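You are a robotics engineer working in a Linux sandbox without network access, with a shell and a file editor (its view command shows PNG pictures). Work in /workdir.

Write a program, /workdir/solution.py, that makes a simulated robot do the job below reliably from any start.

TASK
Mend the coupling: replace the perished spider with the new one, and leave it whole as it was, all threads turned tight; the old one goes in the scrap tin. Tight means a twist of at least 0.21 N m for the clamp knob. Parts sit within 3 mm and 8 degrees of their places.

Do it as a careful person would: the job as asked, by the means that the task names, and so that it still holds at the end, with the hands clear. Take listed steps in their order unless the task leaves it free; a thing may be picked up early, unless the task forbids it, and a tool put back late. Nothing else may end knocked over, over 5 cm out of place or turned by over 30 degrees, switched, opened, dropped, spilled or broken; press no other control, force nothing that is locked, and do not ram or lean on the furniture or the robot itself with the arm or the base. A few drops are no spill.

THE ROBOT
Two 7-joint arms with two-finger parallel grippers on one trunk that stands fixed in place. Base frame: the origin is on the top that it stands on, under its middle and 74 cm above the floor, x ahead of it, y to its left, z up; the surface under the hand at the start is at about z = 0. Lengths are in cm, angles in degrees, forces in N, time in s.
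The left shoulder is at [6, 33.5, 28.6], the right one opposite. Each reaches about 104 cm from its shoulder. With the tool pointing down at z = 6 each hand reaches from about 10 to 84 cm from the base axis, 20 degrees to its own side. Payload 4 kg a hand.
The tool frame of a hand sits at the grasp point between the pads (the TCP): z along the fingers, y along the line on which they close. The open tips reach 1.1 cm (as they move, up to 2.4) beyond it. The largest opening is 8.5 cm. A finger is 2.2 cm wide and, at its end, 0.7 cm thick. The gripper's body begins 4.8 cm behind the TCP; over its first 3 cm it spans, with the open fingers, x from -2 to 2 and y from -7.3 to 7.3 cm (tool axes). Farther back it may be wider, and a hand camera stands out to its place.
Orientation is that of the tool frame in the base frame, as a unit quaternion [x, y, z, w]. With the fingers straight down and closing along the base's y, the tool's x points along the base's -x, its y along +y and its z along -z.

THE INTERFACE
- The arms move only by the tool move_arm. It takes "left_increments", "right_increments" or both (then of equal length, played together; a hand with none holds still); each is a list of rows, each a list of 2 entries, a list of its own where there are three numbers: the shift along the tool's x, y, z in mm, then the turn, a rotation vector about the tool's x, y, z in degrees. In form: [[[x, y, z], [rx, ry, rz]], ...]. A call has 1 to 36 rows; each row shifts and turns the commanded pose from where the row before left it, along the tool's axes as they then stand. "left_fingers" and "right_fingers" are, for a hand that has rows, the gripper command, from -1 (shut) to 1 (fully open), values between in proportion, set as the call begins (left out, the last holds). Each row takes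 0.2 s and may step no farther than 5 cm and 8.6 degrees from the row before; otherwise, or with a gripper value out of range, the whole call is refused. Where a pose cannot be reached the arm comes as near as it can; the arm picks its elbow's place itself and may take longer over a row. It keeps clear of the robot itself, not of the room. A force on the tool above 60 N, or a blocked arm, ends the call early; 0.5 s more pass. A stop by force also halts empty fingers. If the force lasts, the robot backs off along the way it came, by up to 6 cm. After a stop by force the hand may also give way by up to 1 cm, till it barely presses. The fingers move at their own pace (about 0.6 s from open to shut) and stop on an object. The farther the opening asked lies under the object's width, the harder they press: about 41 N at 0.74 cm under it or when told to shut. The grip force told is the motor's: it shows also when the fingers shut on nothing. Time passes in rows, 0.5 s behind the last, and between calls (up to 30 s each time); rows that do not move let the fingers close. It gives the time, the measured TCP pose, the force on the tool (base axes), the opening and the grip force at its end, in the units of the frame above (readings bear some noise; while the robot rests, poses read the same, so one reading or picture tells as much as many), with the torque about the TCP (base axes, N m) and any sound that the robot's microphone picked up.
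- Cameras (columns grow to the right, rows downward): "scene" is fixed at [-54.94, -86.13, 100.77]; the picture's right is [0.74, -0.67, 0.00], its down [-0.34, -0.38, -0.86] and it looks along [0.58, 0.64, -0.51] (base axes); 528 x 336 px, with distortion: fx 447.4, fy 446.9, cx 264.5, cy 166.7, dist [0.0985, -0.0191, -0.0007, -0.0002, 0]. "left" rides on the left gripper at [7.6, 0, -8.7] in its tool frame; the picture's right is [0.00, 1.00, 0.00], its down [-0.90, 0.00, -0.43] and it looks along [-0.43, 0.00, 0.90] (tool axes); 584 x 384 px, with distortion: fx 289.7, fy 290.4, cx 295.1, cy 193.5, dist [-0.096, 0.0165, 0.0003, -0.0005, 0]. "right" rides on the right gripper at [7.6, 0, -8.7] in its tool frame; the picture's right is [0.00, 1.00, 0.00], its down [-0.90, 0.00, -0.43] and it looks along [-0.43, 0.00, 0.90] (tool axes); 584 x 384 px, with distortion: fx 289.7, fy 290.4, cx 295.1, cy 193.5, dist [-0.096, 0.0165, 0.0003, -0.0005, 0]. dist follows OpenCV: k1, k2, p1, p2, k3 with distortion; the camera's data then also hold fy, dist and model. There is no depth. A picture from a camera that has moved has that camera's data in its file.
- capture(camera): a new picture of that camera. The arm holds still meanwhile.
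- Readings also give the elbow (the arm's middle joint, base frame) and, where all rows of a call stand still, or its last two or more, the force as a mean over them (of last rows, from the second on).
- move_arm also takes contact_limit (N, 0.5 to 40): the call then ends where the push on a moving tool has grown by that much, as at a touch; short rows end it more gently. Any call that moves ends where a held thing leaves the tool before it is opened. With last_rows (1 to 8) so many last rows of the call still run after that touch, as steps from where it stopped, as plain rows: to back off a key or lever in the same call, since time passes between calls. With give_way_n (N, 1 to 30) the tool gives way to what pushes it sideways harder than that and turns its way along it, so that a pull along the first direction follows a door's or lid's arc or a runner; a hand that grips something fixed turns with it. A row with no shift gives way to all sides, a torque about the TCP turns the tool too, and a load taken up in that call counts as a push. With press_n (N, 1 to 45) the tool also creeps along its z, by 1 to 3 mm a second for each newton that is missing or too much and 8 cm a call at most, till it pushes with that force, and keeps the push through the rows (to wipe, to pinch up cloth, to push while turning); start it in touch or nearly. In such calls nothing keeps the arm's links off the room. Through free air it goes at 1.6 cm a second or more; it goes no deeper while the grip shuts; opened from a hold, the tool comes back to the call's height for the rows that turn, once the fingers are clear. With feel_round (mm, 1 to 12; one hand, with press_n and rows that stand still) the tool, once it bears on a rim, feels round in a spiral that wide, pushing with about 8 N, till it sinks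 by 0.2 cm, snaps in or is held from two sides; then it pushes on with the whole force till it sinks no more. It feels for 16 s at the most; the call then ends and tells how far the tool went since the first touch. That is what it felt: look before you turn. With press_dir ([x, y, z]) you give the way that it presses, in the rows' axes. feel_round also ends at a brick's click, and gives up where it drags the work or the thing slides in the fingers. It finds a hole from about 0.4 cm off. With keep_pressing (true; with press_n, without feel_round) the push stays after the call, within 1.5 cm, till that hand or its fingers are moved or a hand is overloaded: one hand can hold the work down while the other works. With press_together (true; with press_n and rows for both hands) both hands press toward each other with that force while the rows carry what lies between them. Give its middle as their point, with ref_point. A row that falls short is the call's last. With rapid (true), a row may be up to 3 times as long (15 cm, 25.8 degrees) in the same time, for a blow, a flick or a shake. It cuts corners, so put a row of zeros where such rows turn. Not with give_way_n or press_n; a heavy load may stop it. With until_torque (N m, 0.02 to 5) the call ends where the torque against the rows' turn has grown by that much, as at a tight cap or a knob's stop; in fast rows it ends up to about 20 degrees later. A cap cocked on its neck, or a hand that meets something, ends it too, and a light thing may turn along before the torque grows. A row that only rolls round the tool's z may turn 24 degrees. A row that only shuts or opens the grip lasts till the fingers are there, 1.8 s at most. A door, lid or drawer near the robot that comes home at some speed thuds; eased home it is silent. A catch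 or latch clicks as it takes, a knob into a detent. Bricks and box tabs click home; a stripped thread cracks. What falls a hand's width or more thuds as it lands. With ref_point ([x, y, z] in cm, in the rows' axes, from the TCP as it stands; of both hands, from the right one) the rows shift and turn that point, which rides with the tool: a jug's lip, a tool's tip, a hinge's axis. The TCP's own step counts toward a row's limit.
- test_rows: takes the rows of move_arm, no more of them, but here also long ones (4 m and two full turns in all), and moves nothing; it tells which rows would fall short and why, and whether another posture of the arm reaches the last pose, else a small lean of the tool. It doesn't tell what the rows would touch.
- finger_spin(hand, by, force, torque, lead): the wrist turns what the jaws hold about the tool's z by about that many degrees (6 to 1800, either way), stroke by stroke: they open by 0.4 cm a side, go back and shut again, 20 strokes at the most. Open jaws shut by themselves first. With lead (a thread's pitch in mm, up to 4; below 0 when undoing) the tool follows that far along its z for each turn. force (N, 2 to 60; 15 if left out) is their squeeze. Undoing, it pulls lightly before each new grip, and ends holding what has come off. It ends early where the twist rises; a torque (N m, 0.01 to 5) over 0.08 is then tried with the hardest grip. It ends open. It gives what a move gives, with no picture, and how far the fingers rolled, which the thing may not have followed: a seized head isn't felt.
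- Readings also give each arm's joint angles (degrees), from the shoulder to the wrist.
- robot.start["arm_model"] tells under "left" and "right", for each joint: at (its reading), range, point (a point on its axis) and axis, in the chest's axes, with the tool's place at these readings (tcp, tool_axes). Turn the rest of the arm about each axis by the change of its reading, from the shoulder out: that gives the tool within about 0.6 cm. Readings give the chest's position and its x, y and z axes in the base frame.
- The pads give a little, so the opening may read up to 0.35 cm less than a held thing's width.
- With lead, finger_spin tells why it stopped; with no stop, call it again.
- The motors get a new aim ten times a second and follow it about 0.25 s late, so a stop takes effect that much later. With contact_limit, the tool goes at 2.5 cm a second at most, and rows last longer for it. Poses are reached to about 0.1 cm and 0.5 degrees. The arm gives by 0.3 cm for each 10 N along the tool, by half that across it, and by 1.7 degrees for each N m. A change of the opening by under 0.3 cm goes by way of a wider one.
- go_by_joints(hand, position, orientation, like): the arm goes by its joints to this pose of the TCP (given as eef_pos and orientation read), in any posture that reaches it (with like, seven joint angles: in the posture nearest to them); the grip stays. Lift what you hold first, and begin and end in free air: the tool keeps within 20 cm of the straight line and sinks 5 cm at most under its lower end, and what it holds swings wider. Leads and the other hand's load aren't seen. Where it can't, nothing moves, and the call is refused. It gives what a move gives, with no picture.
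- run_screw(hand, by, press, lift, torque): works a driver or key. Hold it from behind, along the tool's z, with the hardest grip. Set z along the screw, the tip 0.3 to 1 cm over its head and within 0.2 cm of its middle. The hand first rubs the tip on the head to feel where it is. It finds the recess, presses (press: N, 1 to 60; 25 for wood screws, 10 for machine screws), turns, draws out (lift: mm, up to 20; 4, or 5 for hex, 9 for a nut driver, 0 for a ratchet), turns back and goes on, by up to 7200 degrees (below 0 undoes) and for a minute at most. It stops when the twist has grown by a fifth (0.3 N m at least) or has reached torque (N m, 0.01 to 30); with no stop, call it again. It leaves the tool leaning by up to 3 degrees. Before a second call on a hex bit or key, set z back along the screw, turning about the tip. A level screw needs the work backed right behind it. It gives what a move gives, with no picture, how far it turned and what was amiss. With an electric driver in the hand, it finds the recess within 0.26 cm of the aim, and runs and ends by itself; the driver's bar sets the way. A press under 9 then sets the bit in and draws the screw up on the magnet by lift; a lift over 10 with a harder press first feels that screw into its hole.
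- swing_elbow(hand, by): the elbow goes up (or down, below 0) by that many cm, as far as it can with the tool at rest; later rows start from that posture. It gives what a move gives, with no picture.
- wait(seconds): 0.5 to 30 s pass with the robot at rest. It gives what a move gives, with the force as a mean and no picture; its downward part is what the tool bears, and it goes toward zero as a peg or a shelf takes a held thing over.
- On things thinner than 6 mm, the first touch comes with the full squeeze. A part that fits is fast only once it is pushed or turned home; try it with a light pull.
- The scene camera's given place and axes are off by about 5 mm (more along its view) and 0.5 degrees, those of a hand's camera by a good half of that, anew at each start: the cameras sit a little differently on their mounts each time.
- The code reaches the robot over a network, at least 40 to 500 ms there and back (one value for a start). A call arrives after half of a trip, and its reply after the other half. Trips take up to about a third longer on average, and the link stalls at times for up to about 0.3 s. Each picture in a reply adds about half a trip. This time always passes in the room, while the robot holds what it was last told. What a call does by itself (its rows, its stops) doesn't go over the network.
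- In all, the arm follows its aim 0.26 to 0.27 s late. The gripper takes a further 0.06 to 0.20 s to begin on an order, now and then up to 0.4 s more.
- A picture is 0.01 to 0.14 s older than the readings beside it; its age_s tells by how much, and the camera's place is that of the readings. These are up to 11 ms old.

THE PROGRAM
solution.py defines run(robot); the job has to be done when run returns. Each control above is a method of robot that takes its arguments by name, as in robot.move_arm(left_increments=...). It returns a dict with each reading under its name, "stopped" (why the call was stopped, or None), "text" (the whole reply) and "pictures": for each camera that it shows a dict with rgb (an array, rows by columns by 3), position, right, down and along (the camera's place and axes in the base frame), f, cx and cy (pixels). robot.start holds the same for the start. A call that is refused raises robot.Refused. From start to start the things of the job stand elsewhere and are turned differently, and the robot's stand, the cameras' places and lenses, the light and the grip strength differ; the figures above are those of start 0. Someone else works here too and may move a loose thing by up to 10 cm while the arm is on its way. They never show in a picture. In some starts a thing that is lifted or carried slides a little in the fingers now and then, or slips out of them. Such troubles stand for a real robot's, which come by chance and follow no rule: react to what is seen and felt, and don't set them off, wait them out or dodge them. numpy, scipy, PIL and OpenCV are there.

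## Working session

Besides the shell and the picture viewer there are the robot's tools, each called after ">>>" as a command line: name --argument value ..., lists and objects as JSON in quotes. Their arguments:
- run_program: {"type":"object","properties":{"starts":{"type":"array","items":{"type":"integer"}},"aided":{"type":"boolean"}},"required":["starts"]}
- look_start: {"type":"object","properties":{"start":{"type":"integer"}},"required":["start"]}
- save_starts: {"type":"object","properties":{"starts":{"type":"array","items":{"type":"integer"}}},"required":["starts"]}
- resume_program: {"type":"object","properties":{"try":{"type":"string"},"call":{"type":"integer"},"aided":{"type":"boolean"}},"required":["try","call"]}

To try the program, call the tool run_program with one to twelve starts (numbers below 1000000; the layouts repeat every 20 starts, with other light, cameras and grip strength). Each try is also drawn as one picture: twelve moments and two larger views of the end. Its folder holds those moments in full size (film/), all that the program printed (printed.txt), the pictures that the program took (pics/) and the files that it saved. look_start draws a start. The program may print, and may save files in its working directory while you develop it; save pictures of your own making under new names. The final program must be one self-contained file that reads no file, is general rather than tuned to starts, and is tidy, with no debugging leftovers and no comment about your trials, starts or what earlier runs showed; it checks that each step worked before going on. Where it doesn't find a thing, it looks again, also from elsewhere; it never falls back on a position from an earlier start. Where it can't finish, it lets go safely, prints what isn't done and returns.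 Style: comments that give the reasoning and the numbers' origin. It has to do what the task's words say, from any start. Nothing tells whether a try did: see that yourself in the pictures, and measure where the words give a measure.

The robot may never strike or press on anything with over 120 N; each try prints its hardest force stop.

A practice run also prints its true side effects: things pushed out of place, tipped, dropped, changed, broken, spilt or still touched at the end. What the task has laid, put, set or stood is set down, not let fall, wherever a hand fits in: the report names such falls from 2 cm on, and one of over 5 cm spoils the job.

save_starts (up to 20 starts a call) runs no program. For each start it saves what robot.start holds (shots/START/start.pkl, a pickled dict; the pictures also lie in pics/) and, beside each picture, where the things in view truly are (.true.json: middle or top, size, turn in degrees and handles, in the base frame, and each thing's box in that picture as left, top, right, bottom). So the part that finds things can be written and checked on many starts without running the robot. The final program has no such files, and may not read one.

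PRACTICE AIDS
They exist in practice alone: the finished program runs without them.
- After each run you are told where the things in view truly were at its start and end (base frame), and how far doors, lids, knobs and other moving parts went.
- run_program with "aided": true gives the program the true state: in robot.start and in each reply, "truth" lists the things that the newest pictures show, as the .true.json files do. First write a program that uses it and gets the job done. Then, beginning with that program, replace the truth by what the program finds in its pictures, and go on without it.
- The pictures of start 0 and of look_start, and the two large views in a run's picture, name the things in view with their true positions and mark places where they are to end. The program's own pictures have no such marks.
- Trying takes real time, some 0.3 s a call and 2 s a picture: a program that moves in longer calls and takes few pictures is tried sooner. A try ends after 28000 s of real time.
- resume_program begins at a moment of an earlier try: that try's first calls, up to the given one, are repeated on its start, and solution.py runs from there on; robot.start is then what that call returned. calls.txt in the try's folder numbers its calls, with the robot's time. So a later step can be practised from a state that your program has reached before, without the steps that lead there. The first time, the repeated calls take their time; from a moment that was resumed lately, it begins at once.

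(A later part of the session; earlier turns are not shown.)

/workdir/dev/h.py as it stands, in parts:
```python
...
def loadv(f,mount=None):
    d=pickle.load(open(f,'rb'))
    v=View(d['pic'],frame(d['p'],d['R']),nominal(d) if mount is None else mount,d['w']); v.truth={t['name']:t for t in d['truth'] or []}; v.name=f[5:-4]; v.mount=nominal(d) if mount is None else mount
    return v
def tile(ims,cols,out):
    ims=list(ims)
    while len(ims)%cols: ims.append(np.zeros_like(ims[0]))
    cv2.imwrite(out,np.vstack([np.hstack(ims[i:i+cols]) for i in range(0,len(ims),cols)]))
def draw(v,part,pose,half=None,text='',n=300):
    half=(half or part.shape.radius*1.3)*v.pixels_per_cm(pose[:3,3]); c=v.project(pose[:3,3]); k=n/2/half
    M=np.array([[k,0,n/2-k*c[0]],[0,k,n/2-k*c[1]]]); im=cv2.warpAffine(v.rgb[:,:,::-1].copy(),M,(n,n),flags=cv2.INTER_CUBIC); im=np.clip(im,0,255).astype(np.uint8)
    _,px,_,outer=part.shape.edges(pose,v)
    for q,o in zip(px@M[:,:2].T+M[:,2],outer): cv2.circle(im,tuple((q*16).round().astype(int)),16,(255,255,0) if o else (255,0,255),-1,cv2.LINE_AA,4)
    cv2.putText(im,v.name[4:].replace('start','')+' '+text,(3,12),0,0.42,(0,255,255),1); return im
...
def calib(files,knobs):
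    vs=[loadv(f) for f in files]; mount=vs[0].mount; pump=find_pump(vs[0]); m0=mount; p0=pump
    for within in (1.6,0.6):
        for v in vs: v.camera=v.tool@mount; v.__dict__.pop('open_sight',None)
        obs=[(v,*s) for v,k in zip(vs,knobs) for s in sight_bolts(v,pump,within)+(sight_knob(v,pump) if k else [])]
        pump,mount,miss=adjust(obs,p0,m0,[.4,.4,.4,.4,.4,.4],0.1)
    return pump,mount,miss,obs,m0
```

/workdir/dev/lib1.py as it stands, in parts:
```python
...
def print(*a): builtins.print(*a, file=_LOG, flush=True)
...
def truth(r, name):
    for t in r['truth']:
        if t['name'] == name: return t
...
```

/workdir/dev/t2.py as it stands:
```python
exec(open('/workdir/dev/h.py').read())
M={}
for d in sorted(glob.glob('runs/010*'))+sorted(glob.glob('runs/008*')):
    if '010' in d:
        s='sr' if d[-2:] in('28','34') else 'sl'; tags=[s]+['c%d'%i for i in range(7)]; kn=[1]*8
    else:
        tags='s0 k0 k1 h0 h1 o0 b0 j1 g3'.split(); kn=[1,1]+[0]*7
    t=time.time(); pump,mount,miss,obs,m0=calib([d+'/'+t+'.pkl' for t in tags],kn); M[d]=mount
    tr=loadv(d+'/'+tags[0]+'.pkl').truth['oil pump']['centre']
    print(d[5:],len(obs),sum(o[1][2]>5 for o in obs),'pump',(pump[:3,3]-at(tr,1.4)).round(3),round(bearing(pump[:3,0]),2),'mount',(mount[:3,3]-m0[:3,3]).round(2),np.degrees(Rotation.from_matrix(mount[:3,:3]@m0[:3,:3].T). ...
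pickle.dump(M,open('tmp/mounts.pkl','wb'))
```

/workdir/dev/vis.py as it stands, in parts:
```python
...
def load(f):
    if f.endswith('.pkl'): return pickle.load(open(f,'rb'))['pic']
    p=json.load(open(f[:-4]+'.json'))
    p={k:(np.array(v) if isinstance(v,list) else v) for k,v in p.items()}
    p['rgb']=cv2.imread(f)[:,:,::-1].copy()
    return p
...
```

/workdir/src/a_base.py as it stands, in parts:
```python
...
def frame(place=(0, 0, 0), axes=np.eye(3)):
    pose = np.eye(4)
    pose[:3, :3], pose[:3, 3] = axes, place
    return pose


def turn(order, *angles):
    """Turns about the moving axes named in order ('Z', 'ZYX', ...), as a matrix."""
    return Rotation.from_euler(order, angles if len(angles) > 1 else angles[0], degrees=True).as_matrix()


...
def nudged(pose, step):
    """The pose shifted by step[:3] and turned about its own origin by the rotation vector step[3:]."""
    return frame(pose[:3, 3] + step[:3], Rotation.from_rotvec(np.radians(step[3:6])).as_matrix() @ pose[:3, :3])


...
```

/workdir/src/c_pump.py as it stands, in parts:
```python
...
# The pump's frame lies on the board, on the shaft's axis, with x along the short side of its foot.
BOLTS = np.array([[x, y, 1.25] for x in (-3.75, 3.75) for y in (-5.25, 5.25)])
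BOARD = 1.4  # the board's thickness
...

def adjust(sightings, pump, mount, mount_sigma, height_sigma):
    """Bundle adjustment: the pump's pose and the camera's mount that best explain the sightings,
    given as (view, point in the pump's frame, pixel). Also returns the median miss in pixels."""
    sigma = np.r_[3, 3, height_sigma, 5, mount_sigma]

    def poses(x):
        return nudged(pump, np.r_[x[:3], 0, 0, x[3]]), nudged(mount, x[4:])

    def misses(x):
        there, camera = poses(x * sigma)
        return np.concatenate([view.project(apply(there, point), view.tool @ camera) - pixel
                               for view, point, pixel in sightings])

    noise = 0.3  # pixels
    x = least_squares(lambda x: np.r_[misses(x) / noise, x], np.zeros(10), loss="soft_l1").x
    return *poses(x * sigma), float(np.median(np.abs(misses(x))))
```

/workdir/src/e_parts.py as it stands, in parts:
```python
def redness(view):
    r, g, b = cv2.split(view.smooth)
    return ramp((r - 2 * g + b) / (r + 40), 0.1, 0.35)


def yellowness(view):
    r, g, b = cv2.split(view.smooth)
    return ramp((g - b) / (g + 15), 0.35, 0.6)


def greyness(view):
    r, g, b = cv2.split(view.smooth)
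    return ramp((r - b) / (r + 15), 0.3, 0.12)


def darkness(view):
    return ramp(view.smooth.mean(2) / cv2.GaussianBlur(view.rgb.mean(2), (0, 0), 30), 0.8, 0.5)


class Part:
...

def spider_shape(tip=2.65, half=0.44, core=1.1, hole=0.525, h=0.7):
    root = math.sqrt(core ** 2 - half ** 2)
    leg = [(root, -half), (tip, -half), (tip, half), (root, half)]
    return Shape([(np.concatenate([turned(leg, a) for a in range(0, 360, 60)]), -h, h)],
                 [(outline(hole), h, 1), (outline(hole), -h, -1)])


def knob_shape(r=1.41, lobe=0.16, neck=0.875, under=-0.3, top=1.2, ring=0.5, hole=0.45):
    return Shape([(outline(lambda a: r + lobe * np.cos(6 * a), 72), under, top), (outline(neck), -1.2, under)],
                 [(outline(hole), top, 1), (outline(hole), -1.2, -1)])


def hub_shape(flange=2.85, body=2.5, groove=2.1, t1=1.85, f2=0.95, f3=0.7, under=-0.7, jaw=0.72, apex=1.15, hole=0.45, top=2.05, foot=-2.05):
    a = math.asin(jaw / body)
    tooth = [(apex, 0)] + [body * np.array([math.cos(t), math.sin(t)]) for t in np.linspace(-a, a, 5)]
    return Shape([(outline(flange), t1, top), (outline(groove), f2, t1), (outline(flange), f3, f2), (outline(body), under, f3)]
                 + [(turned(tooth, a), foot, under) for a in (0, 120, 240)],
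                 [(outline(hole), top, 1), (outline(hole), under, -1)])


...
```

```bash
cd /workdir; cat dev/e6.py; cat dev/e7.py
```

```text
def roll(A, deg, lead=0.0, per=24.0, **kw):
    n = int(math.ceil(abs(deg) / per))
    A.move([[[0, 0, lead * deg / 360 / n], [0, 0, deg / n]]] * n, **kw)
    A.log('roll', deg)
def settle(A, p, R, n=4, tol=0.045):
    p = np.array(p, float)
    A.go(p, R)
    for i in range(n):
        e = A.p - p; e[2] = 0
        if np.linalg.norm(e) < tol: break
        A.go(A.cp - 0.7 * e, R)
def width(w): return min(1, w / 8.52 * 2 - 1)
def run(robot):
    k = np.array(truth(robot.start, 'clamp knob')['centre'])
    side = 1 if k[1] > 0 else -1
    A = Arm(robot, 'left' if side > 0 else 'right'); B = Arm(robot, 'right' if side > 0 else 'left')
    sh = np.array(robot.start['arm_model'][A.name]['point'][1])
    az = lambda x: math.degrees(math.atan2(x[1] - sh[1], x[0] - sh[0]))
    known = {}
    def T(name=None):
        for t in A.r['truth']: known[t['name']] = t
        tr(A.r, *ALL)
        return known.get(name)
    def shot(tag):
        A.shot(tag); A.take(robot.wait(seconds=0.5)); T()
    def P(xy, z): return np.array([xy[0], xy[1], z], float)
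    def lower(z, lim=3):
        d = A.cp[2] - z
        A.go(P(A.cp, z), contact_limit=lim, nmin=int(d / 0.2) + 1, ease=False); T()
    turn_to(B, [35, -side * 30, 38], -180)
    turn_to(A, [35, side * 30, 38], -180); shot('s0')
    mid = az(k) - 180
    turn_to(A, P(k, 22), mid - 100); A.grip(width(4.4)); shot('k0')
    settle(A, P(k, 16.3), down(mid - 100))
    for i in range(14):
        A.grip(-1 if i == 0 else width(2.5))
        roll(A, -200, 1.25)
        if i >= 9:
            z0 = A.p[2]; c0 = A.cp.copy()
            A.go(A.cp + [0, 0, 0.5], contact_limit=6, nmin=5, ease=False); T()
            if not A.r['stopped']: break
            A.go(c0)
        A.grip(width(4.2)); roll(A, 200)
    shot('k1')
    A.go(A.cp + [0, 0, 1.5])
    kp = k[:2] + [5, 14]; hp = k[:2] + [5, 23]
    turn_to(A, P(kp, 18.5), -180); T()
    A.go(P(kp, 5.2)); shot('k2'); lower(3.3); A.grip(width(4.6)); A.go(P(kp, 8)); shot('k3')
    A.go(P(kp, 20), fingers=width(7.2))
    k = np.array(T('pulley hub')['centre'])
    A.go(P(k, 18)); shot('h0')
    settle(A, P(k, 13.3), down(-180)); shot('h1'); A.grip(-1); shot('h2')
    A.go(P(A.cp, 19.2), step=1.5); shot('h3')
    A.go(P(hp, 19.2)); T(); A.go(P(hp, 6.4)); shot('h4'); lower(4.4); A.grip(width(7.2)); A.go(P(hp, 9)); shot('h5')
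    A.go(P(hp, 20)); A.go(P(k, 18), down(-210), fingers=width(6.6)); shot('o0')
    k = np.array(T('oil pump')['centre'])
    settle(A, P(k, 11.6), down(-210)); shot('o1'); A.grip(width(4.8)); shot('o2')
    A.go(P(A.cp, 18), step=1.2); shot('o3')
    tin = np.array(T('scrap tin')['centre'])
    A.go(P(tin, 18)); shot('t0'); tin = np.array(T('scrap tin')['centre'])
    A.go(P(tin, 18)); A.go(P(tin, 5.4)); shot('t1'); lower(3.4); A.grip(width(6.4)); A.go(P(tin, 12)); shot('t2')
    A.go(P(tin, 20))
    A.go(P(k, 17)); shot('b0'); A.go(P(k, 20))
    sp = T('new spider')
    if np.linalg.norm(np.array(sp['centre'][:2]) - sh[:2]) < 24.5: return
    for i in range(3):
        c = np.array(sp['centre']); y = az(c) - 180; y = y + wrap(sp['yaw'] - y, 60)
        A.go(P(c, A.cp[2]), down(y), fingers=width(6.8)); A.go(P(c, 8)); shot('n0_%d' % i)
        sp = T('new spider')
        if np.linalg.norm(np.array(sp['centre']) - c) < 0.2: break
    settle(A, P(c, 3.95), down(y)); shot('n1'); A.grip(width(4.7)); shot('n2')
    A.go(P(c, 18)); T()
    A.go(P(k, 18), down(-210)); shot('n3')
    k = np.array(T('oil pump')['centre'])
    def aim(name, z, R):
        o = np.array(T(name)['centre']) - A.p
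        print('offset', o)
        settle(A, P(k - o, z), R)
    aim('new spider', 17.2, down(-210)); shot('n4')
    lower(11.4, 4); shot('n5'); A.grip(width(6.6)); A.go(P(A.cp, 17)); shot('n6'); A.go(P(A.cp, 20))
    c = np.array(T('pulley hub')['centre'])
    A.go(P(c, 20), down(-180), fingers=width(7.2)); A.go(P(c, 9)); shot('g0'); c = np.array(T('pulley hub')['centre'])
    settle(A, P(c, 5.4), down(-180)); A.grip(-1); A.go(P(c, 19.2)); T(); A.go(P(k, 19.2)); shot('g1')
    aim('pulley hub', 18.6, down(-180)); lower(12.8, 5); shot('g2'); A.grip(width(7.2)); A.go(P(A.cp, 18)); shot('g3'); A.go(P(A.cp, 20))
    c = np.array(T('clamp knob')['centre'])
    A.go(P(c, 20), down(-180), fingers=width(4.6)); A.go(P(c, 8)); shot('j0'); c = np.array(T('clamp knob')['centre'])
    settle(A, P(c, 4.3), down(-180)); A.grip(width(2.5)); A.go(P(c, 18.5)); T()
    turn_to(A, P(k, 18.5), mid + 100); shot('j1')
    aim('clamp knob', 17.6, down(mid + 100)); lower(16.2, 4); shot('j2')
    for i in range(14):
        if i < 2:
            roll(A, 200, 0, per=12, press_n=4); A.sync()
        else: roll(A, 200, 1.25, until_torque=0.1)
        T()
        if A.r['stopped']: break
        if i < 2:
            c0 = A.cp.copy()
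            A.go(A.cp + [0, 0, 0.4], contact_limit=6, nmin=4, ease=False); T(); A.go(c0)
        A.grip(width(4.2)); roll(A, -200); A.grip(width(2.5))
    shot('j3')
    A.grip(-1)
    for i in range(25):
        A.move([[[0, 0, 0], [0, 0, 3]]]); A.log('tight')
        if abs(A.t[2]) > 0.36: break
    T()
    A.grip(width(5)); A.go(P(A.cp, 21)); shot('j4')

def run(robot):
    r0 = robot.start
    L, Rr = Arm(robot, 'left'), Arm(robot, 'right')
    known = {}
    def P(xy, z): return np.array([xy[0], xy[1], z], float)
    def T(A, name=None):
        for t in A.r['truth']: known[t['name']] = t
        tr(A.r, *ALL)
        return known.get(name)
    def shot(A, tag):
        A.shot(tag); A.take(robot.wait(seconds=0.5)); T(A)
    turn_to(Rr, [35, -30, 38], -180); shot(Rr, 'sr')
    turn_to(L, [35, 30, 38], -180); shot(L, 'sl')
    k = np.array(known['clamp knob']['centre'])
    side = 1 if k[1] > 0 else -1
    A, B = (L, Rr) if side > 0 else (Rr, L)
    def sh(A): return np.array(r0['arm_model'][A.name]['point'][1])
    def az(A, x): return math.degrees(math.atan2(x[1] - sh(A)[1], x[0] - sh(A)[0]))
    def dist(A, x): return np.linalg.norm(np.array(x)[:2] - sh(A)[:2])
    seed = int(abs(known['new spider']['yaw']) * 7 + known['new spider']['centre'][0] * 10)
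    rng = np.random.default_rng(seed)
    mid = az(A, k) - 180
    views = [(0, 30, 0, 0), (90, 30, 0, 0), (90, 22, 0, 0), (0, 22, 0, 0), (0, 24, 18, 0), (-90, 30, 0, 0), (-100, 22, 0, 0)]
    for i, (dy, z, pitch, _) in enumerate(views):
        R = down(mid + dy, pitch)
        p = P(k, 12) - R[:, 2] * (z - 12)
        A.go(p, R); shot(A, 'c%d' % i)
    sp = known['new spider']; c = np.array(sp['centre'])
    if dist(A, c) < 26:
        A.go(P(k, 36)); turn_to(A, [30, side * 60, 38], az(A, [30, side * 60]) - 180)
        m = az(B, k) - 180
        u = (k[:2] - sh(B)[:2]) / dist(B, k)
        for i, (dy, back, z) in enumerate([(0, 6, 32), (70, 6, 26), (-70, 6, 26)]):
            B.go(P(k[:2] - u * back, z), down(m + dy)); shot(B, 'f%d' % i)
        y = az(B, c) - 180; y += wrap(sp['yaw'] - y, 60)
        B.go(P(c, 22), down(y), fingers=width(6.6)); shot(B, 'f3')
        B.go(P(c, 8)); shot(B, 'f4'); c = np.array(known['new spider']['centre'])
        B.go(P(c, 8)); settle(B, P(c, 5.6), down(y)); B.go(P(c, 3.95), contact_limit=4, nmin=6, ease=False); shot(B, 'f5'); B.grip(width(4.7))
        B.go(P(c, 18)); shot(B, 'f6')
        B.go(P(k[:2] + [-4, -27], 18), down(az(B, k[:2] + [-4, -27]) - 180, 25)); B.grip(width(7)); B.take(robot.wait(seconds=2)); T(B)
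        B.go(P(B.cp, 30)); turn_to(B, [35, -side * 30, 38], -180)
        turn_to(A, P(k, 36), mid - 100)
    def look(name, tag):
        A.take(robot.wait(seconds=3)); T(A)
        A.go(P(A.cp, 30), down(az(A, A.cp) - 180), fingers=1); A.go([35, side * 30, 38], down(-180)); shot(A, tag + '0')
        if not any(t['name'] == name for t in A.r['truth']):
            A.go([35, side * 30 + 25, 38], down(-180)); shot(A, tag + '0b')
        t = known[name]; c = np.array(t['centre']); print('DROPPED', name, t)
        if not any(t['name'] == name for t in A.r['truth']) or c[2] < 0 or dist(A, c) < 16 or dist(A, c) > 62 or c[0] > k[0] + 12: return
        y = az(A, c) - 180; u = (c[:2] - sh(A)[:2]) / dist(A, c)
        A.go(P(c, 30), down(y)); A.go(P(c, 20)); shot(A, tag + '1')
        A.go(P(c[:2] + np.array([u[1], -u[0]]) * -5 * side, 20), down(y + 70 * side)); shot(A, tag + '2')
        if np.linalg.norm(c[:2] - k[:2]) > 13 and dist(A, c) > 24:
            A.go(P(c, 20), down(y)); A.go(P(c, 11)); shot(A, tag + '3')
        A.go(P(A.cp, 24))
    def drop(name, tag, xy):
        turn_to(A, P(xy, 19.2), az(A, xy) - 180); shot(A, tag + 'h')
        A.go(P(xy, rng.uniform(11, 19)), down(az(A, xy) - 180 + rng.uniform(-40, 40), rng.uniform(0, 50))); shot(A, tag + 'i')
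        A.grip(1); look(name, tag)
    A.go(P(k, 22), down(mid - 100), fingers=width(4.4))
    settle(A, P(k, 16.3), down(mid - 100))
    for i in range(14):
        A.grip(-1 if i == 0 else width(2.5))
        roll(A, -200, 1.25)
        if i >= 10:
            c0 = A.cp.copy()
            A.go(A.cp + [0, 0, 0.5], contact_limit=6, nmin=5, ease=False); T(A)
            if not A.r['stopped']: break
            A.go(c0)
        A.grip(width(4.2)); roll(A, 200)
    A.go(A.cp + [0, 0, 1.5])
    drop('clamp knob', 'dk', k[:2] + [2, 16])
    turn_to(A, P(k, 24), -180); A.grip(width(7.2)); shot(A, 'h0'); k = np.array(known['oil pump']['centre'])
    settle(A, P(k, 13.3), down(-180)); A.grip(-1); A.go(P(A.cp, 19.2), step=1.5)
    drop('pulley hub', 'dh', k[:2] + [2, 20])
    turn_to(A, P(k, 24), -210); A.grip(width(6.6)); shot(A, 'o0'); k = np.array(known['oil pump']['centre'])
    settle(A, P(k, 11.6), down(-210)); A.grip(width(4.8)); A.go(P(A.cp, 18), step=1.2)
    drop('perished spider', 'do', k[:2] + [rng.uniform(-2, 6), rng.uniform(-18, -3)])
    A.go([35, side * 30, 38], down(-180)); shot(A, 'end')
```

```bash
cd /workdir; cat dev/mont.py dev/crop.py dev/chk.py dev/short.py; ls runs/008_start0 runs/010_start21; python3 - <<'E'
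import pickle
d=pickle.load(open('runs/008_start0/s0.pkl','rb'))
print(d['pic'].keys())
for t in d['truth']: print(t)
E
```

```text
import sys,pickle,cv2,numpy as np,os
# usage: mont.py out cols scale file...
out,cols,scale=sys.argv[1],int(sys.argv[2]),float(sys.argv[3])
ims=[]
for f in sys.argv[4:]:
    if f.endswith('.pkl'):
        im=pickle.load(open(f,'rb'))['pic']['rgb'][:,:,::-1].copy()
    else: im=cv2.imread(f)
    if im.shape[:2]!=(384,584): im=cv2.resize(im,(584,384))
    im=cv2.resize(im,None,fx=scale,fy=scale,interpolation=cv2.INTER_CUBIC if scale>1 else cv2.INTER_AREA)
    cv2.putText(im,'/'.join(f.split('/')[-3:]).replace('pics/','').replace('runs/','')[:-4],(5,15),0,0.45,(0,255,255),1)
    ims.append(im)
while len(ims)%cols: ims.append(np.zeros_like(ims[0]))
cv2.imwrite(out,np.vstack([np.hstack(ims[i:i+cols]) for i in range(0,len(ims),cols)]))
import sys; sys.path.insert(0,'dev')
from vis import *
out,name,half,cols=sys.argv[1],sys.argv[2],float(sys.argv[3]),int(sys.argv[4]); ims=[]
for f in sys.argv[5:]:
    d=pickle.load(open(f,'rb')); p=d['pic']
    t=[t for t in d['truth'] if name in t['name']]
    if not t: continue
    c=np.array(t[0]['centre']); z=c-p['position']; z/=np.linalg.norm(z)
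    u=np.array(p['right'])-z*(z@p['right']); u/=np.linalg.norm(u); v=np.cross(z,u)
    im=ortho(p,c,u,v,half,2*half/300)[:,:,::-1].copy()
    cv2.putText(im,'%s %s'%(f[10:-4],t[0].get('tilt')),(3,12),0,0.45,(0,255,255),1); ims.append(im)
while len(ims)%cols: ims.append(np.zeros_like(ims[0]))
cv2.imwrite(out,np.vstack([np.hstack(ims[i:i+cols]) for i in range(0,len(ims),cols)]))
import sys,symtable,builtins
src=open(sys.argv[1]).read(); top=symtable.symtable(src,'f','exec')
defined={s.get_name() for s in top.get_symbols() if s.is_assigned() or s.is_imported() or s.is_namespace()}|set(dir(builtins))
used=set()
def walk(t):
    for s in t.get_symbols():
        if s.is_referenced() and (s.is_global() or t is top):
            used.add(s.get_name())
            if s.get_name() not in defined: print('UNDEFINED',s.get_name(),'in',t.get_name())
        if t is not top and t.get_type()=='function' and s.is_local() and s.is_assigned() and not s.is_referenced() and not s.get_name().startswith('_') and not any(s.get_name() in c.get_identifiers() for c in t.get_children()): print('unused local',s.get_name(),'in',t.get_name())
    for c in t.get_children(): walk(c)
walk(top)
if len(sys.argv)>2: print('unused globals',[s.get_name() for s in top.get_symbols() if s.get_name() not in used and s.get_name()!='run'])
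print('checked')
import sys,re
last={}
lo=float(sys.argv[2]) if len(sys.argv)>2 else 0; hi=float(sys.argv[3]) if len(sys.argv)>3 else 1e9
t=0
for l in open(sys.argv[1]):
    m=re.match(r'\[([\d.]+)\]',l)
    if m: t=float(m.group(1))
    if 'TRUE' in l:
        out=[]
        for s in l.split('TRUE')[1].strip().split('; '):
            n=s.split('[')[0]
            if last.get(n)!=s: out.append(s)
            last[n]=s
        if out and lo<=t<=hi: print('    T',' ; '.join(out))
    elif lo<=t<=hi and (len(sys.argv)>4 or 'stopped' in l or not m):
        l=re.sub(r' q \[.*?\]','',l); l=re.sub(r' e \[.*?\] \[.*?\]','',l); l=re.sub(r' +',' ',l)
        print(l.strip()[:170])
runs/008_start0:
b0.pkl
calls.txt
film
film.png
g0.pkl
g1.pkl
g2.pkl
g3.pkl
h0.pkl
h1.pkl
h2.pkl
h3.pkl
h4.pkl
h5.pkl
j0.pkl
j1.pkl
j2.pkl
j3.pkl
j4.pkl
k0.pkl
k1.pkl
k2.pkl
k3.pkl
log.txt
n0_0.pkl
n1.pkl
n2.pkl
n3.pkl
n4.pkl
n5.pkl
n6.pkl
o0.pkl
o1.pkl
o2.pkl
o3.pkl
pics
printed.txt
s0.pkl
solution.py
t0.pkl
t1.pkl
t2.pkl

runs/010_start21:
c0.pkl
c1.pkl
c2.pkl
c3.pkl
c4.pkl
c5.pkl
c6.pkl
calls.txt
dh0.pkl
dh1.pkl
dh2.pkl
dh3.pkl
dhh.pkl
dhi.pkl
dk0.pkl
dk1.pkl
dk2.pkl
dk3.pkl
dkh.pkl
dki.pkl
do0.pkl
do1.pkl
do2.pkl
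do3.pkl
doh.pkl
doi.pkl
end.pkl
f0.pkl
f1.pkl
f2.pkl
f3.pkl
f4.pkl
f5.pkl
f6.pkl
film
film.png
h0.pkl
log.txt
o0.pkl
pics
printed.txt
sl.pkl
solution.py
sr.pkl
dict_keys(['position', 'right', 'down', 'along', 'f', 'cx', 'cy', 'fy', 'dist', 'model', 'age_s', 'rgb'])
{'name': 'new spider', 'centre': [21.8, 7.4, 2.1], 'size': [5.0, 5.3, 1.4], 'yaw': 24.0, 'tilt': 0, 'foot_top_z': [1.4, 2.8]}
{'name': 'pulley hub', 'centre': [29.5, 29.0, 11.3], 'size': [5.7, 5.6, 4.1], 'yaw': -90.0, 'tilt': 0, 'foot_top_z': [9.3, 13.4]}
{'name': 'clamp knob', 'centre': [29.5, 29.0, 14.6], 'size': [3.1, 3.1, 2.4], 'yaw': -90.0, 'tilt': 0, 'foot_top_z': [13.4, 15.8]}
{'name': 'perished spider', 'centre': [29.5, 29.0, 9.9], 'size': [5.0, 5.3, 1.4], 'yaw': -90.0, 'tilt': 0, 'foot_top_z': [9.2, 10.6]}
{'name': 'cpl scrap', 'top': [38.0, 9.0, 1.8], 'size': [11.4, 9.4], 'yaw': -90.0}
{'name': 'oil pump', 'centre': [29.5, 29.0, 7.8], 'size': [13.0, 10.0, 12.8], 'yaw': -90.0, 'tilt': 0, 'foot_top_z': [1.4, 14.2]}
{'name': 'coupling leaflet', 'centre': [56.7, 23.5, 13.3], 'size': [42.0, 19.3, 26.5], 'yaw': -91.0, 'tilt': 0, 'foot_top_z': [0.0, 26.5]}
{'name': 'coupling board', 'centre': [29.5, 29.0, 1.3], 'size': [72.0, 31.0, 2.6], 'yaw': -90.0, 'tilt': 0, 'foot_top_z': [0.0, 2.6]}
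{'name': 'ear defenders', 'centre': [56.5, -24.0, 4.1], 'size': [12.6, 19.1, 8.2], 'yaw': -110.0, 'tilt': 0, 'foot_top_z': [0.0, 8.2], 'handles': [[64.9, -27.1, 1.7]]}
{'name': 'lid', 'centre': [62.5, -8.0, 17.3], 'size': [6.6, 6.6, 5.1], 'yaw': -90.0, 'tilt': 0, 'foot_top_z': [14.7, 19.9]}
{'name': 'scrap tin', 'centre': [38.0, 9.0, 2.8], 'size': [12.0, 10.0, 2.8], 'yaw': -90.0, 'tilt': 0, 'foot_top_z': [1.4, 4.2]}
```

View /workdir/start0/pics/000_scene.png

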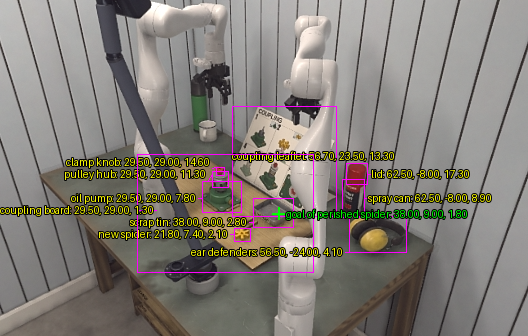

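```bash
cd /workdir; python3 dev/mont.py tmp/m.png 3 1 runs/008_start0/{s0,h0,h3,o0,t0,b0,n0_0,n3,g0}.pkl
```

```text
(no output)
```

View /workdir/tmp/m.png

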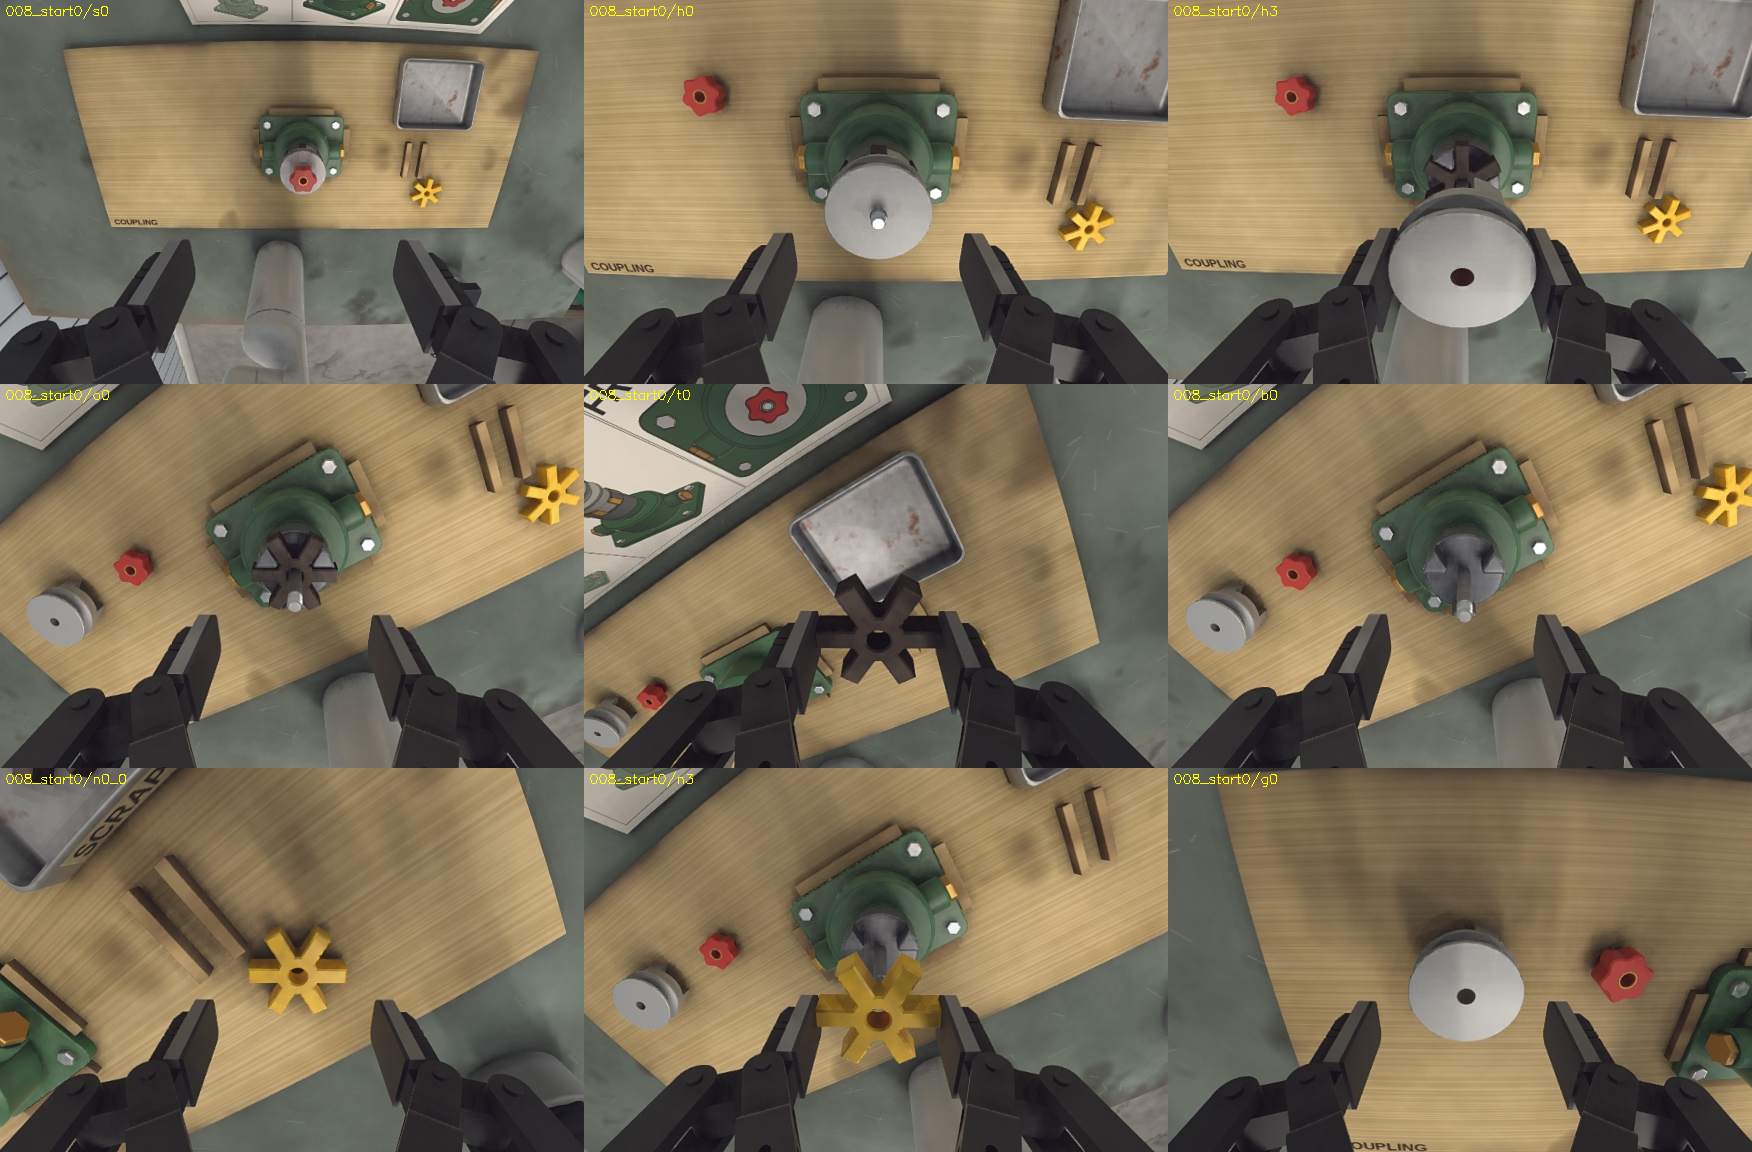

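```bash
cd /workdir; sed -i 's/\[x, y, 1.25\]/[x, y, 1.35]/' src/c_pump.py
python3 - <<'E'
import re
s=open('src/c_pump.py').read()
s=s.replace('def adjust(sightings, pump, mount, mount_sigma, height_sigma):','def adjust(sightings, pump, mount, mount_sigma):')
s=s.replace('sigma = np.r_[3, 3, height_sigma, 5, mount_sigma]','sigma = np.r_[3, 3, 5, mount_sigma]')
s=s.replace('nudged(pump, np.r_[x[:3], 0, 0, x[3]]), nudged(mount, x[4:])','nudged(pump, np.r_[x[:2], 0, 0, 0, x[2]]), nudged(mount, x[3:])')
s=s.replace('np.zeros(10)','np.zeros(9)')
open('src/c_pump.py','w').write(s)
s=open('dev/h.py').read()
s=s.replace('[.4,.4,.4,.4,.4,.4],0.1)','[.4,.4,.4,.4,.4,.4])')
open('dev/h.py','w').write(s)
s=open('dev/t2.py').read()
s=s.replace("['c%d'%i for i in range(7)]; kn=[1]*8","['c%d'%i for i in (0,1,2,3,5,6)]; kn=[1]*7")
open('dev/t2.py','w').write(s)
E
python3 dev/t2.py
```

```text
010_start21 29 7 pump [-0.013 -0.014  0.   ] -0.65 mount [-0.06  0.22  0.09] [-0.16  0.15  0.38] miss 0.15 3.1s
010_start22 25 7 pump [-0.016 -0.012  0.   ] -0.36 mount [ 0.52  0.01 -0.44] [0.19 0.36 0.14] miss 0.16 3.0s
010_start24 20 7 pump [-0.028 -0.031  0.   ] -0.08 mount [ 0.13  0.12 -0.25] [ 0.3  -0.2  -0.26] miss 0.17 2.8s
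010_start26 30 7 pump [-0.014 -0.008  0.   ] -0.25 mount [ 0.14  0.05 -0.88] [-0.11  0.1   0.17] miss 0.19 3.5s
010_start27 30 7 pump [-0.02  -0.019  0.   ] -0.01 mount [ 0.33  0.16 -0.01] [-0.36 -0.25 -0.01] miss 0.15 3.2s
010_start28 28 7 pump [-0.035 -0.031  0.   ] -0.01 mount [-0.27 -0.34 -0.3 ] [-0.03  0.06 -0.1 ] miss 0.15 2.7s
010_start32 26 7 pump [-0.011 -0.004  0.   ] 0.13 mount [ 0.13  0.01 -0.31] [ 0.23 -0.1   0.07] miss 0.23 2.7s
010_start33 26 7 pump [-0.011 -0.009  0.   ] -0.01 mount [ 0.33 -0.08 -0.51] [-0.26 -0.15  0.03] miss 0.15 2.6s
010_start34 28 7 pump [-0.024 -0.024  0.   ] -0.08 mount [-0.02 -0.16 -0.02] [-0.54 -0.16  0.07] miss 0.18 2.7s
010_start35 29 7 pump [ 0.    -0.022  0.   ] 0.03 mount [-0.05  0.16  0.2 ] [ 0.16 -0.08  0.1 ] miss 0.17 2.8s
010_start38 30 7 pump [-0.017 -0.014  0.   ] 0.03 mount [-0.31  0.09 -0.27] [ 0.07 -0.22 -0.09] miss 0.16 3.2s
010_start39 25 7 pump [-0.029 -0.02   0.   ] -0.03 mount [ 0.13  0.07 -0.41] [-0.2   0.04 -0.11] miss 0.25 2.8s
008_start0 32 2 pump [-0.002 -0.01   0.   ] 0.21 mount [-0.06 -0.03 -0.1 ] [-0.16  0.13 -0.35] miss 0.18 2.7s
008_start10 28 2 pump [-0.008 -0.01   0.   ] -0.4 mount [ 0.18  0.02 -0.13] [ 0.01 -0.17  0.56] miss 0.18 2.5s
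008_start11 31 2 pump [-0.027  0.007  0.   ] -0.18 mount [ 0.46  0.19 -0.17] [ 0.25 -0.2   0.43] miss 0.21 2.5s
008_start12 25 2 pump [-0.028 -0.015  0.   ] 0.15 mount [ 0.03 -0.2   0.17] [ 0.   -0.37  0.01] miss 0.21 2.5s
008_start16 32 2 pump [ 0.017 -0.065  0.   ] 0.92 mount [ 0.1  -0.08  0.11] [-0.15  0.03 -0.95] miss 0.16 2.5s
008_start19 32 2 pump [ 0.004 -0.031  0.   ] -0.07 mount [-0.05  0.23 -0.09] [-0.28  0.04 -0.14] miss 0.17 2.4s
008_start2 29 2 pump [-0.002 -0.004  0.   ] 0.07 mount [ 0.64 -0.14 -0.26] [ 0.25 -0.13 -0.06] miss 0.23 2.4s
008_start3 31 2 pump [ 0.017 -0.026  0.   ] -0.18 mount [-0.    0.02  0.37] [-0.29 -0.31  0.09] miss 0.15 2.4s
008_start4 31 2 pump [-0.019  0.001  0.   ] -0.34 mount [0.37 0.21 0.13] [-0.14  0.12  0.51] miss 0.14 2.5s
008_start5 31 2 pump [-0.008 -0.001  0.   ] -0.57 mount [-0.19  0.35  0.14] [-0.35  0.07  0.45] miss 0.24 2.4s
008_start6 31 2 pump [ 0.003 -0.017  0.   ] 0.09 mount [ 0.22  0.27 -0.19] [ 0.21 -0.13 -0.03] miss 0.14 2.4s
008_start9 28 2 pump [-0.013 -0.016  0.   ] 0.09 mount [ 0.15  0.17 -0.53] [-0.29 -0.36 -0.1 ] miss 0.16 2.4s
```

```bash
cd /workdir; cat >> dev/h.py <<'E'
MOUNTS=pickle.load(open('tmp/mounts.pkl','rb'))
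def lv(f):
    if not f.endswith('.pkl'): f='runs/'+f+'.pkl'
    return loadv(f,MOUNTS[os.path.dirname(f)])
R8=sorted(glob.glob('runs/008*')); R10=sorted(glob.glob('runs/010*'))
def tpose(v,part,dyaw=0):
    t=v.truth.get(part.name)
    return None if t is None else frame(t['centre'],turn('Z',t['yaw']+dyaw))
E
cat > dev/t4.py <<'E'
exec(open('/workdir/dev/h.py').read())
ims=[]
for part,dy,tags in ((NEW,90,['n0_0','n2','n3']),(OLD,90,['o0','o3','t0']),(HUB,180,['h3','g1','h5']),(KNOB,0,['k0','k2','j0'])):
    for t in tags:
        v=lv('008_start0/'+t); p=tpose(v,part,dy)
        q,s=fit(part,p,[v],[.3,.3,.1,1,1,5])
        ims.append(draw(v,part,q,text='%.2f %s'%(s,(q[:3,3]-p[:3,3]).round(2)),n=440))
tile(ims,3,'tmp/m.png')
E
python3 dev/t4.py
```

```text
(no output)
```

View /workdir/tmp/m.png

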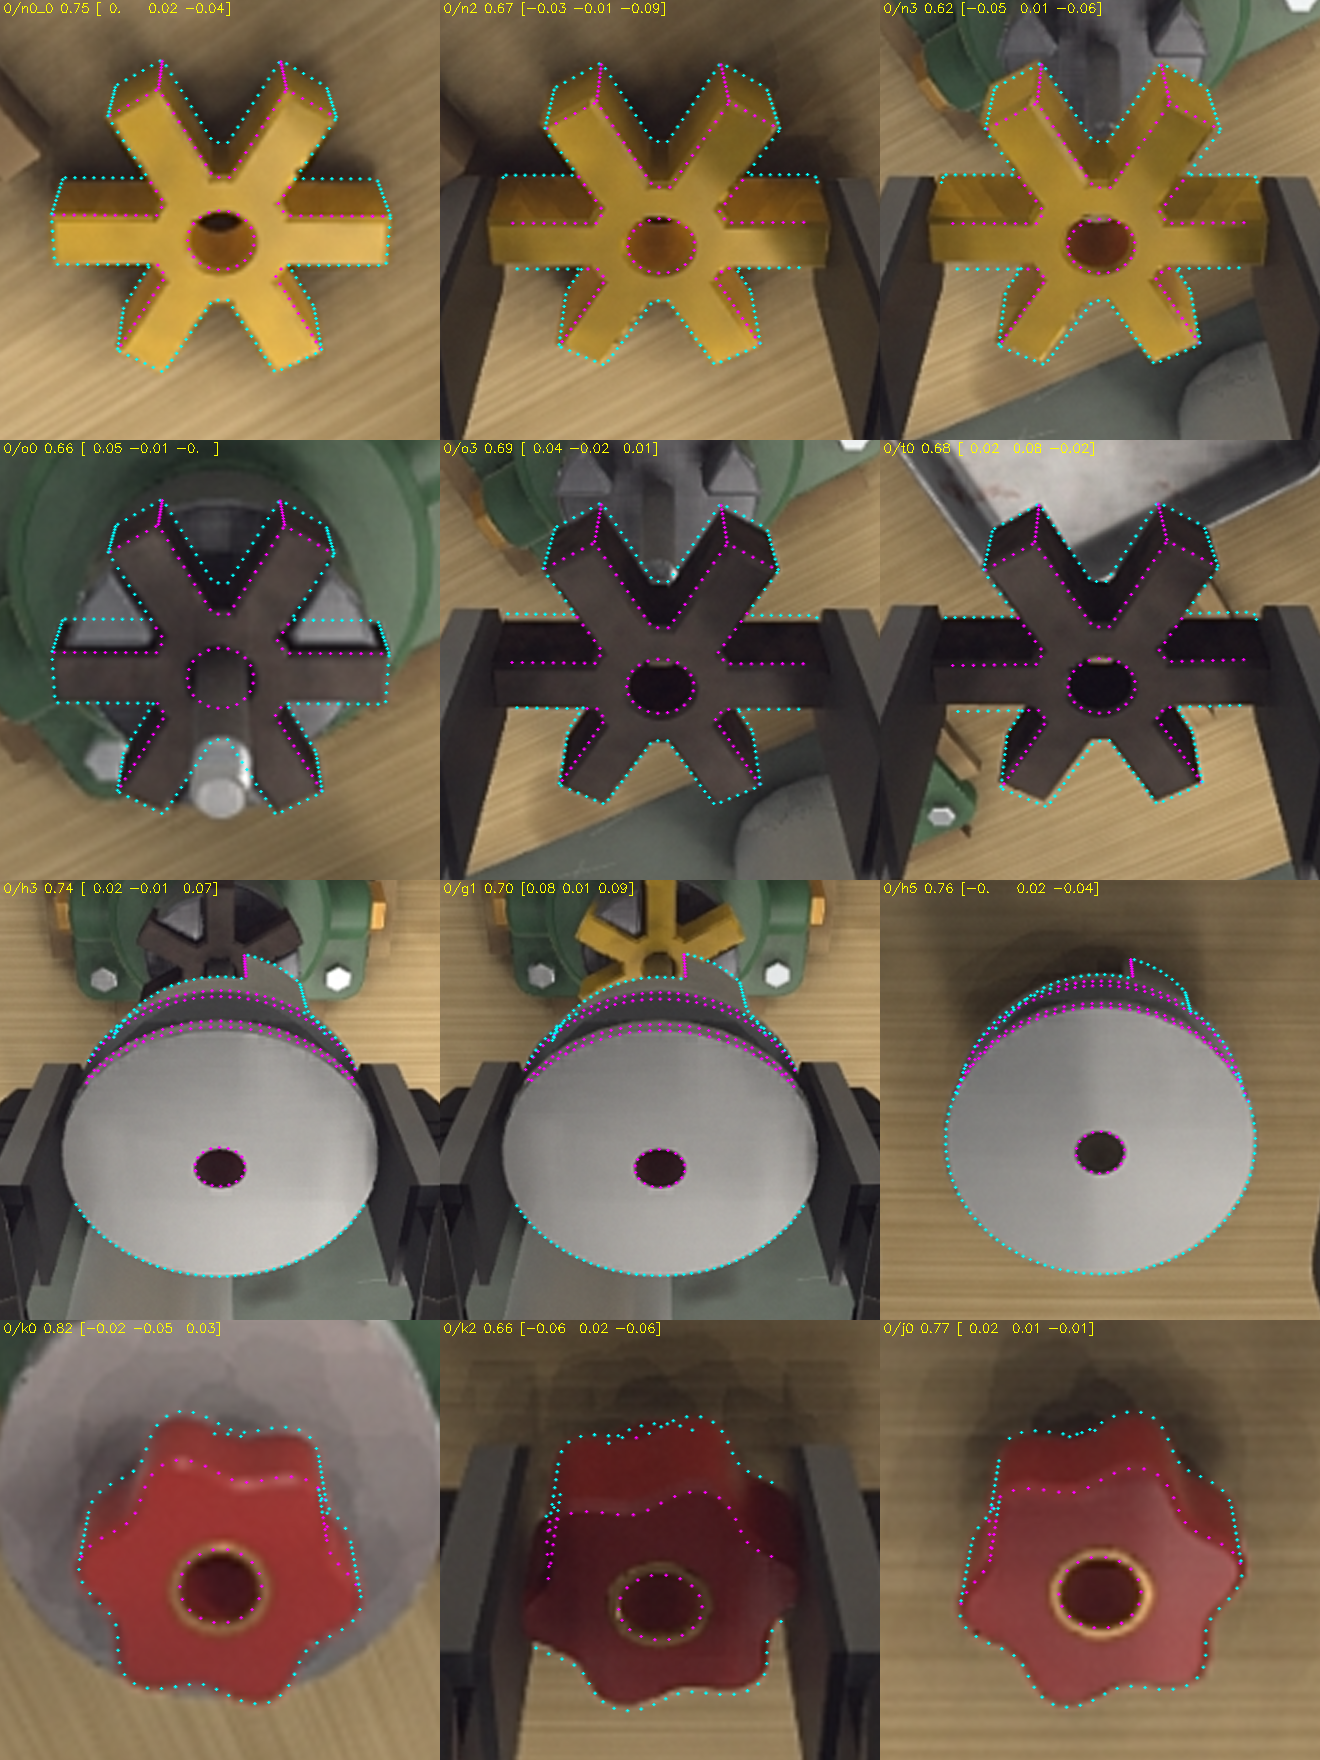

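```bash
cd /workdir; cat > dev/t5.py <<'E'
exec(open('/workdir/dev/h.py').read())
import inspect
which=sys.argv[1]
cfg={'s':(spider_shape,NEW,90,['n0_0','n3'],['tip','half','core','hole','h']),
     'k':(knob_shape,KNOB,0,['k0','j0','j1'],['r','lobe','under','top','hole']),
     'h':(hub_shape,HUB,180,['h3','g1','h5','g0'],['flange','body','t1','f2','f3','under','jaw','hole','foot'])}[which]
mk,part,dy,tags,names=cfg
data=[]
for d in R8:
    for t in tags:
        f=d+'/'+t+'.pkl'
        if not os.path.exists(f): continue
        v=lv(f); p=tpose(v,part,dy)
        if p is None or v.truth[part.name]['tilt']>1: continue
        q,s=fit(part,p,[v],[.3,.3,.1,1,1,5])
        if s>0.5: data.append((v,p,q))
print(len(data))
par={k:v.default for k,v in inspect.signature(mk).parameters.items()}
def score(par,show=False):
    P=Part(part.name,mk(**par),part.colour); S=[];E=[]
    for v,p,q in data:
        r,s=fit(P,frame(at(q[:3,3],p[2,3]),q[:3,:3]),[v],[.3,.3,.04,.5,.5,5],reaches=(1.5,1.2)); S.append(s); E.append(r[:3,3]-p[:3,3])
    if show: print('bias',np.mean(E,0),'sd',np.std(E,0))
    return np.mean(S)
best=score(par,True); print(best)
for h in (0.04,0.02):
    for n in names:
        for sg in (1,-1):
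            moved=False
            while True:
                t=dict(par); t[n]=round(t[n]+sg*h,3); s=score(t)
                if s>best+0.0005: best,par,moved=s,t,True
                else: break
            if moved: break
    print(h,round(best,3),par,flush=True)
score(par,True)
E
(python3 dev/t5.py s > tmp/s.txt; python3 dev/t5.py k > tmp/k.txt) & python3 dev/t5.py h > tmp/h.txt; wait; cat tmp/s.txt tmp/k.txt tmp/h.txt
```

```text
24
bias [ 0.005 -0.013 -0.005] sd [0.039 0.048 0.011]
0.6908389330549682
0.04 0.712 {'tip': 2.65, 'half': 0.4, 'core': 1.1, 'hole': 0.525, 'h': 0.66}
0.02 0.759 {'tip': 2.67, 'half': 0.42, 'core': 1.1, 'hole': 0.505, 'h': 0.64}
bias [-0.015 -0.009 -0.   ] sd [0.044 0.063 0.009]
33
bias [-0.007 -0.03  -0.002] sd [0.033 0.046 0.006]
0.7318012349017612
0.04 0.781 {'r': 1.41, 'lobe': 0.16, 'neck': 0.875, 'under': -0.18, 'top': 1.2, 'ring': 0.5, 'hole': 0.41}
0.02 0.789 {'r': 1.41, 'lobe': 0.18, 'neck': 0.875, 'under': -0.18, 'top': 1.16, 'ring': 0.5, 'hole': 0.41}
bias [-0.001 -0.025  0.   ] sd [0.032 0.035 0.005]
46
bias [ 0.026 -0.008  0.009] sd [0.039 0.039 0.033]
0.6979265619553232
0.04 0.722 {'flange': 2.85, 'body': 2.5, 'groove': 2.1, 't1': 1.89, 'f2': 0.95, 'f3': 0.62, 'under': -0.7, 'jaw': 0.76, 'apex': 1.15, 'hole': 0.45, 'top': 2.05, 'foot': -1.93}
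0.02 0.761 {'flange': 2.87, 'body': 2.5, 'groove': 2.1, 't1': 1.91, 'f2': 0.79, 'f3': 0.62, 'under': -0.66, 'jaw': 0.78, 'apex': 1.15, 'hole': 0.45, 'top': 2.05, 'foot': -1.93}
bias [ 0.024 -0.006 -0.006] sd [0.043 0.039 0.036]
```

```bash
cd /workdir; python3 - <<'E'
s=open('src/e_parts.py').read()
s=s.replace('tip=2.65, half=0.44, core=1.1, hole=0.525, h=0.7','tip=2.67, half=0.42, core=1.1, hole=0.5, h=0.65')
s=s.replace('lobe=0.16, neck=0.875, under=-0.3, top=1.2, ring=0.5, hole=0.45','lobe=0.18, neck=0.875, under=-0.18, top=1.18, ring=0.5, hole=0.41')
s=s.replace('flange=2.85, body=2.5, groove=2.1, t1=1.85, f2=0.95, f3=0.7, under=-0.7, jaw=0.72, apex=1.15, hole=0.45, top=2.05, foot=-2.05','flange=2.86, body=2.5, groove=2.1, t1=1.9, f2=0.8, f3=0.62, under=-0.66, jaw=0.78, apex=1.15, hole=0.45, top=2.05, foot=-1.95')
open('src/e_parts.py','w').write(s)
E
cat > dev/t6.py <<'E'
exec(open('/workdir/dev/h.py').read())
ims=[]
for d in R10[::2]:
    v=lv(d+'/end.pkl')
    g=lambda m:(np.clip(m,0,1)*255).astype(np.uint8)
    row=[v.rgb[:,:,::-1].astype(np.uint8), cv2.merge([g(redness(view=v)*0),g(yellowness(v)),g(redness(v))]), cv2.merge([g(greyness(v)),g(greyness(v)),g(darkness(v))])]
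    ims+=[cv2.resize(r[:300],None,fx=0.9,fy=0.9,interpolation=cv2.INTER_AREA) for r in row]
tile(ims,3,'tmp/m.png')
E
python3 dev/t6.py
```

```text
(no output)
```

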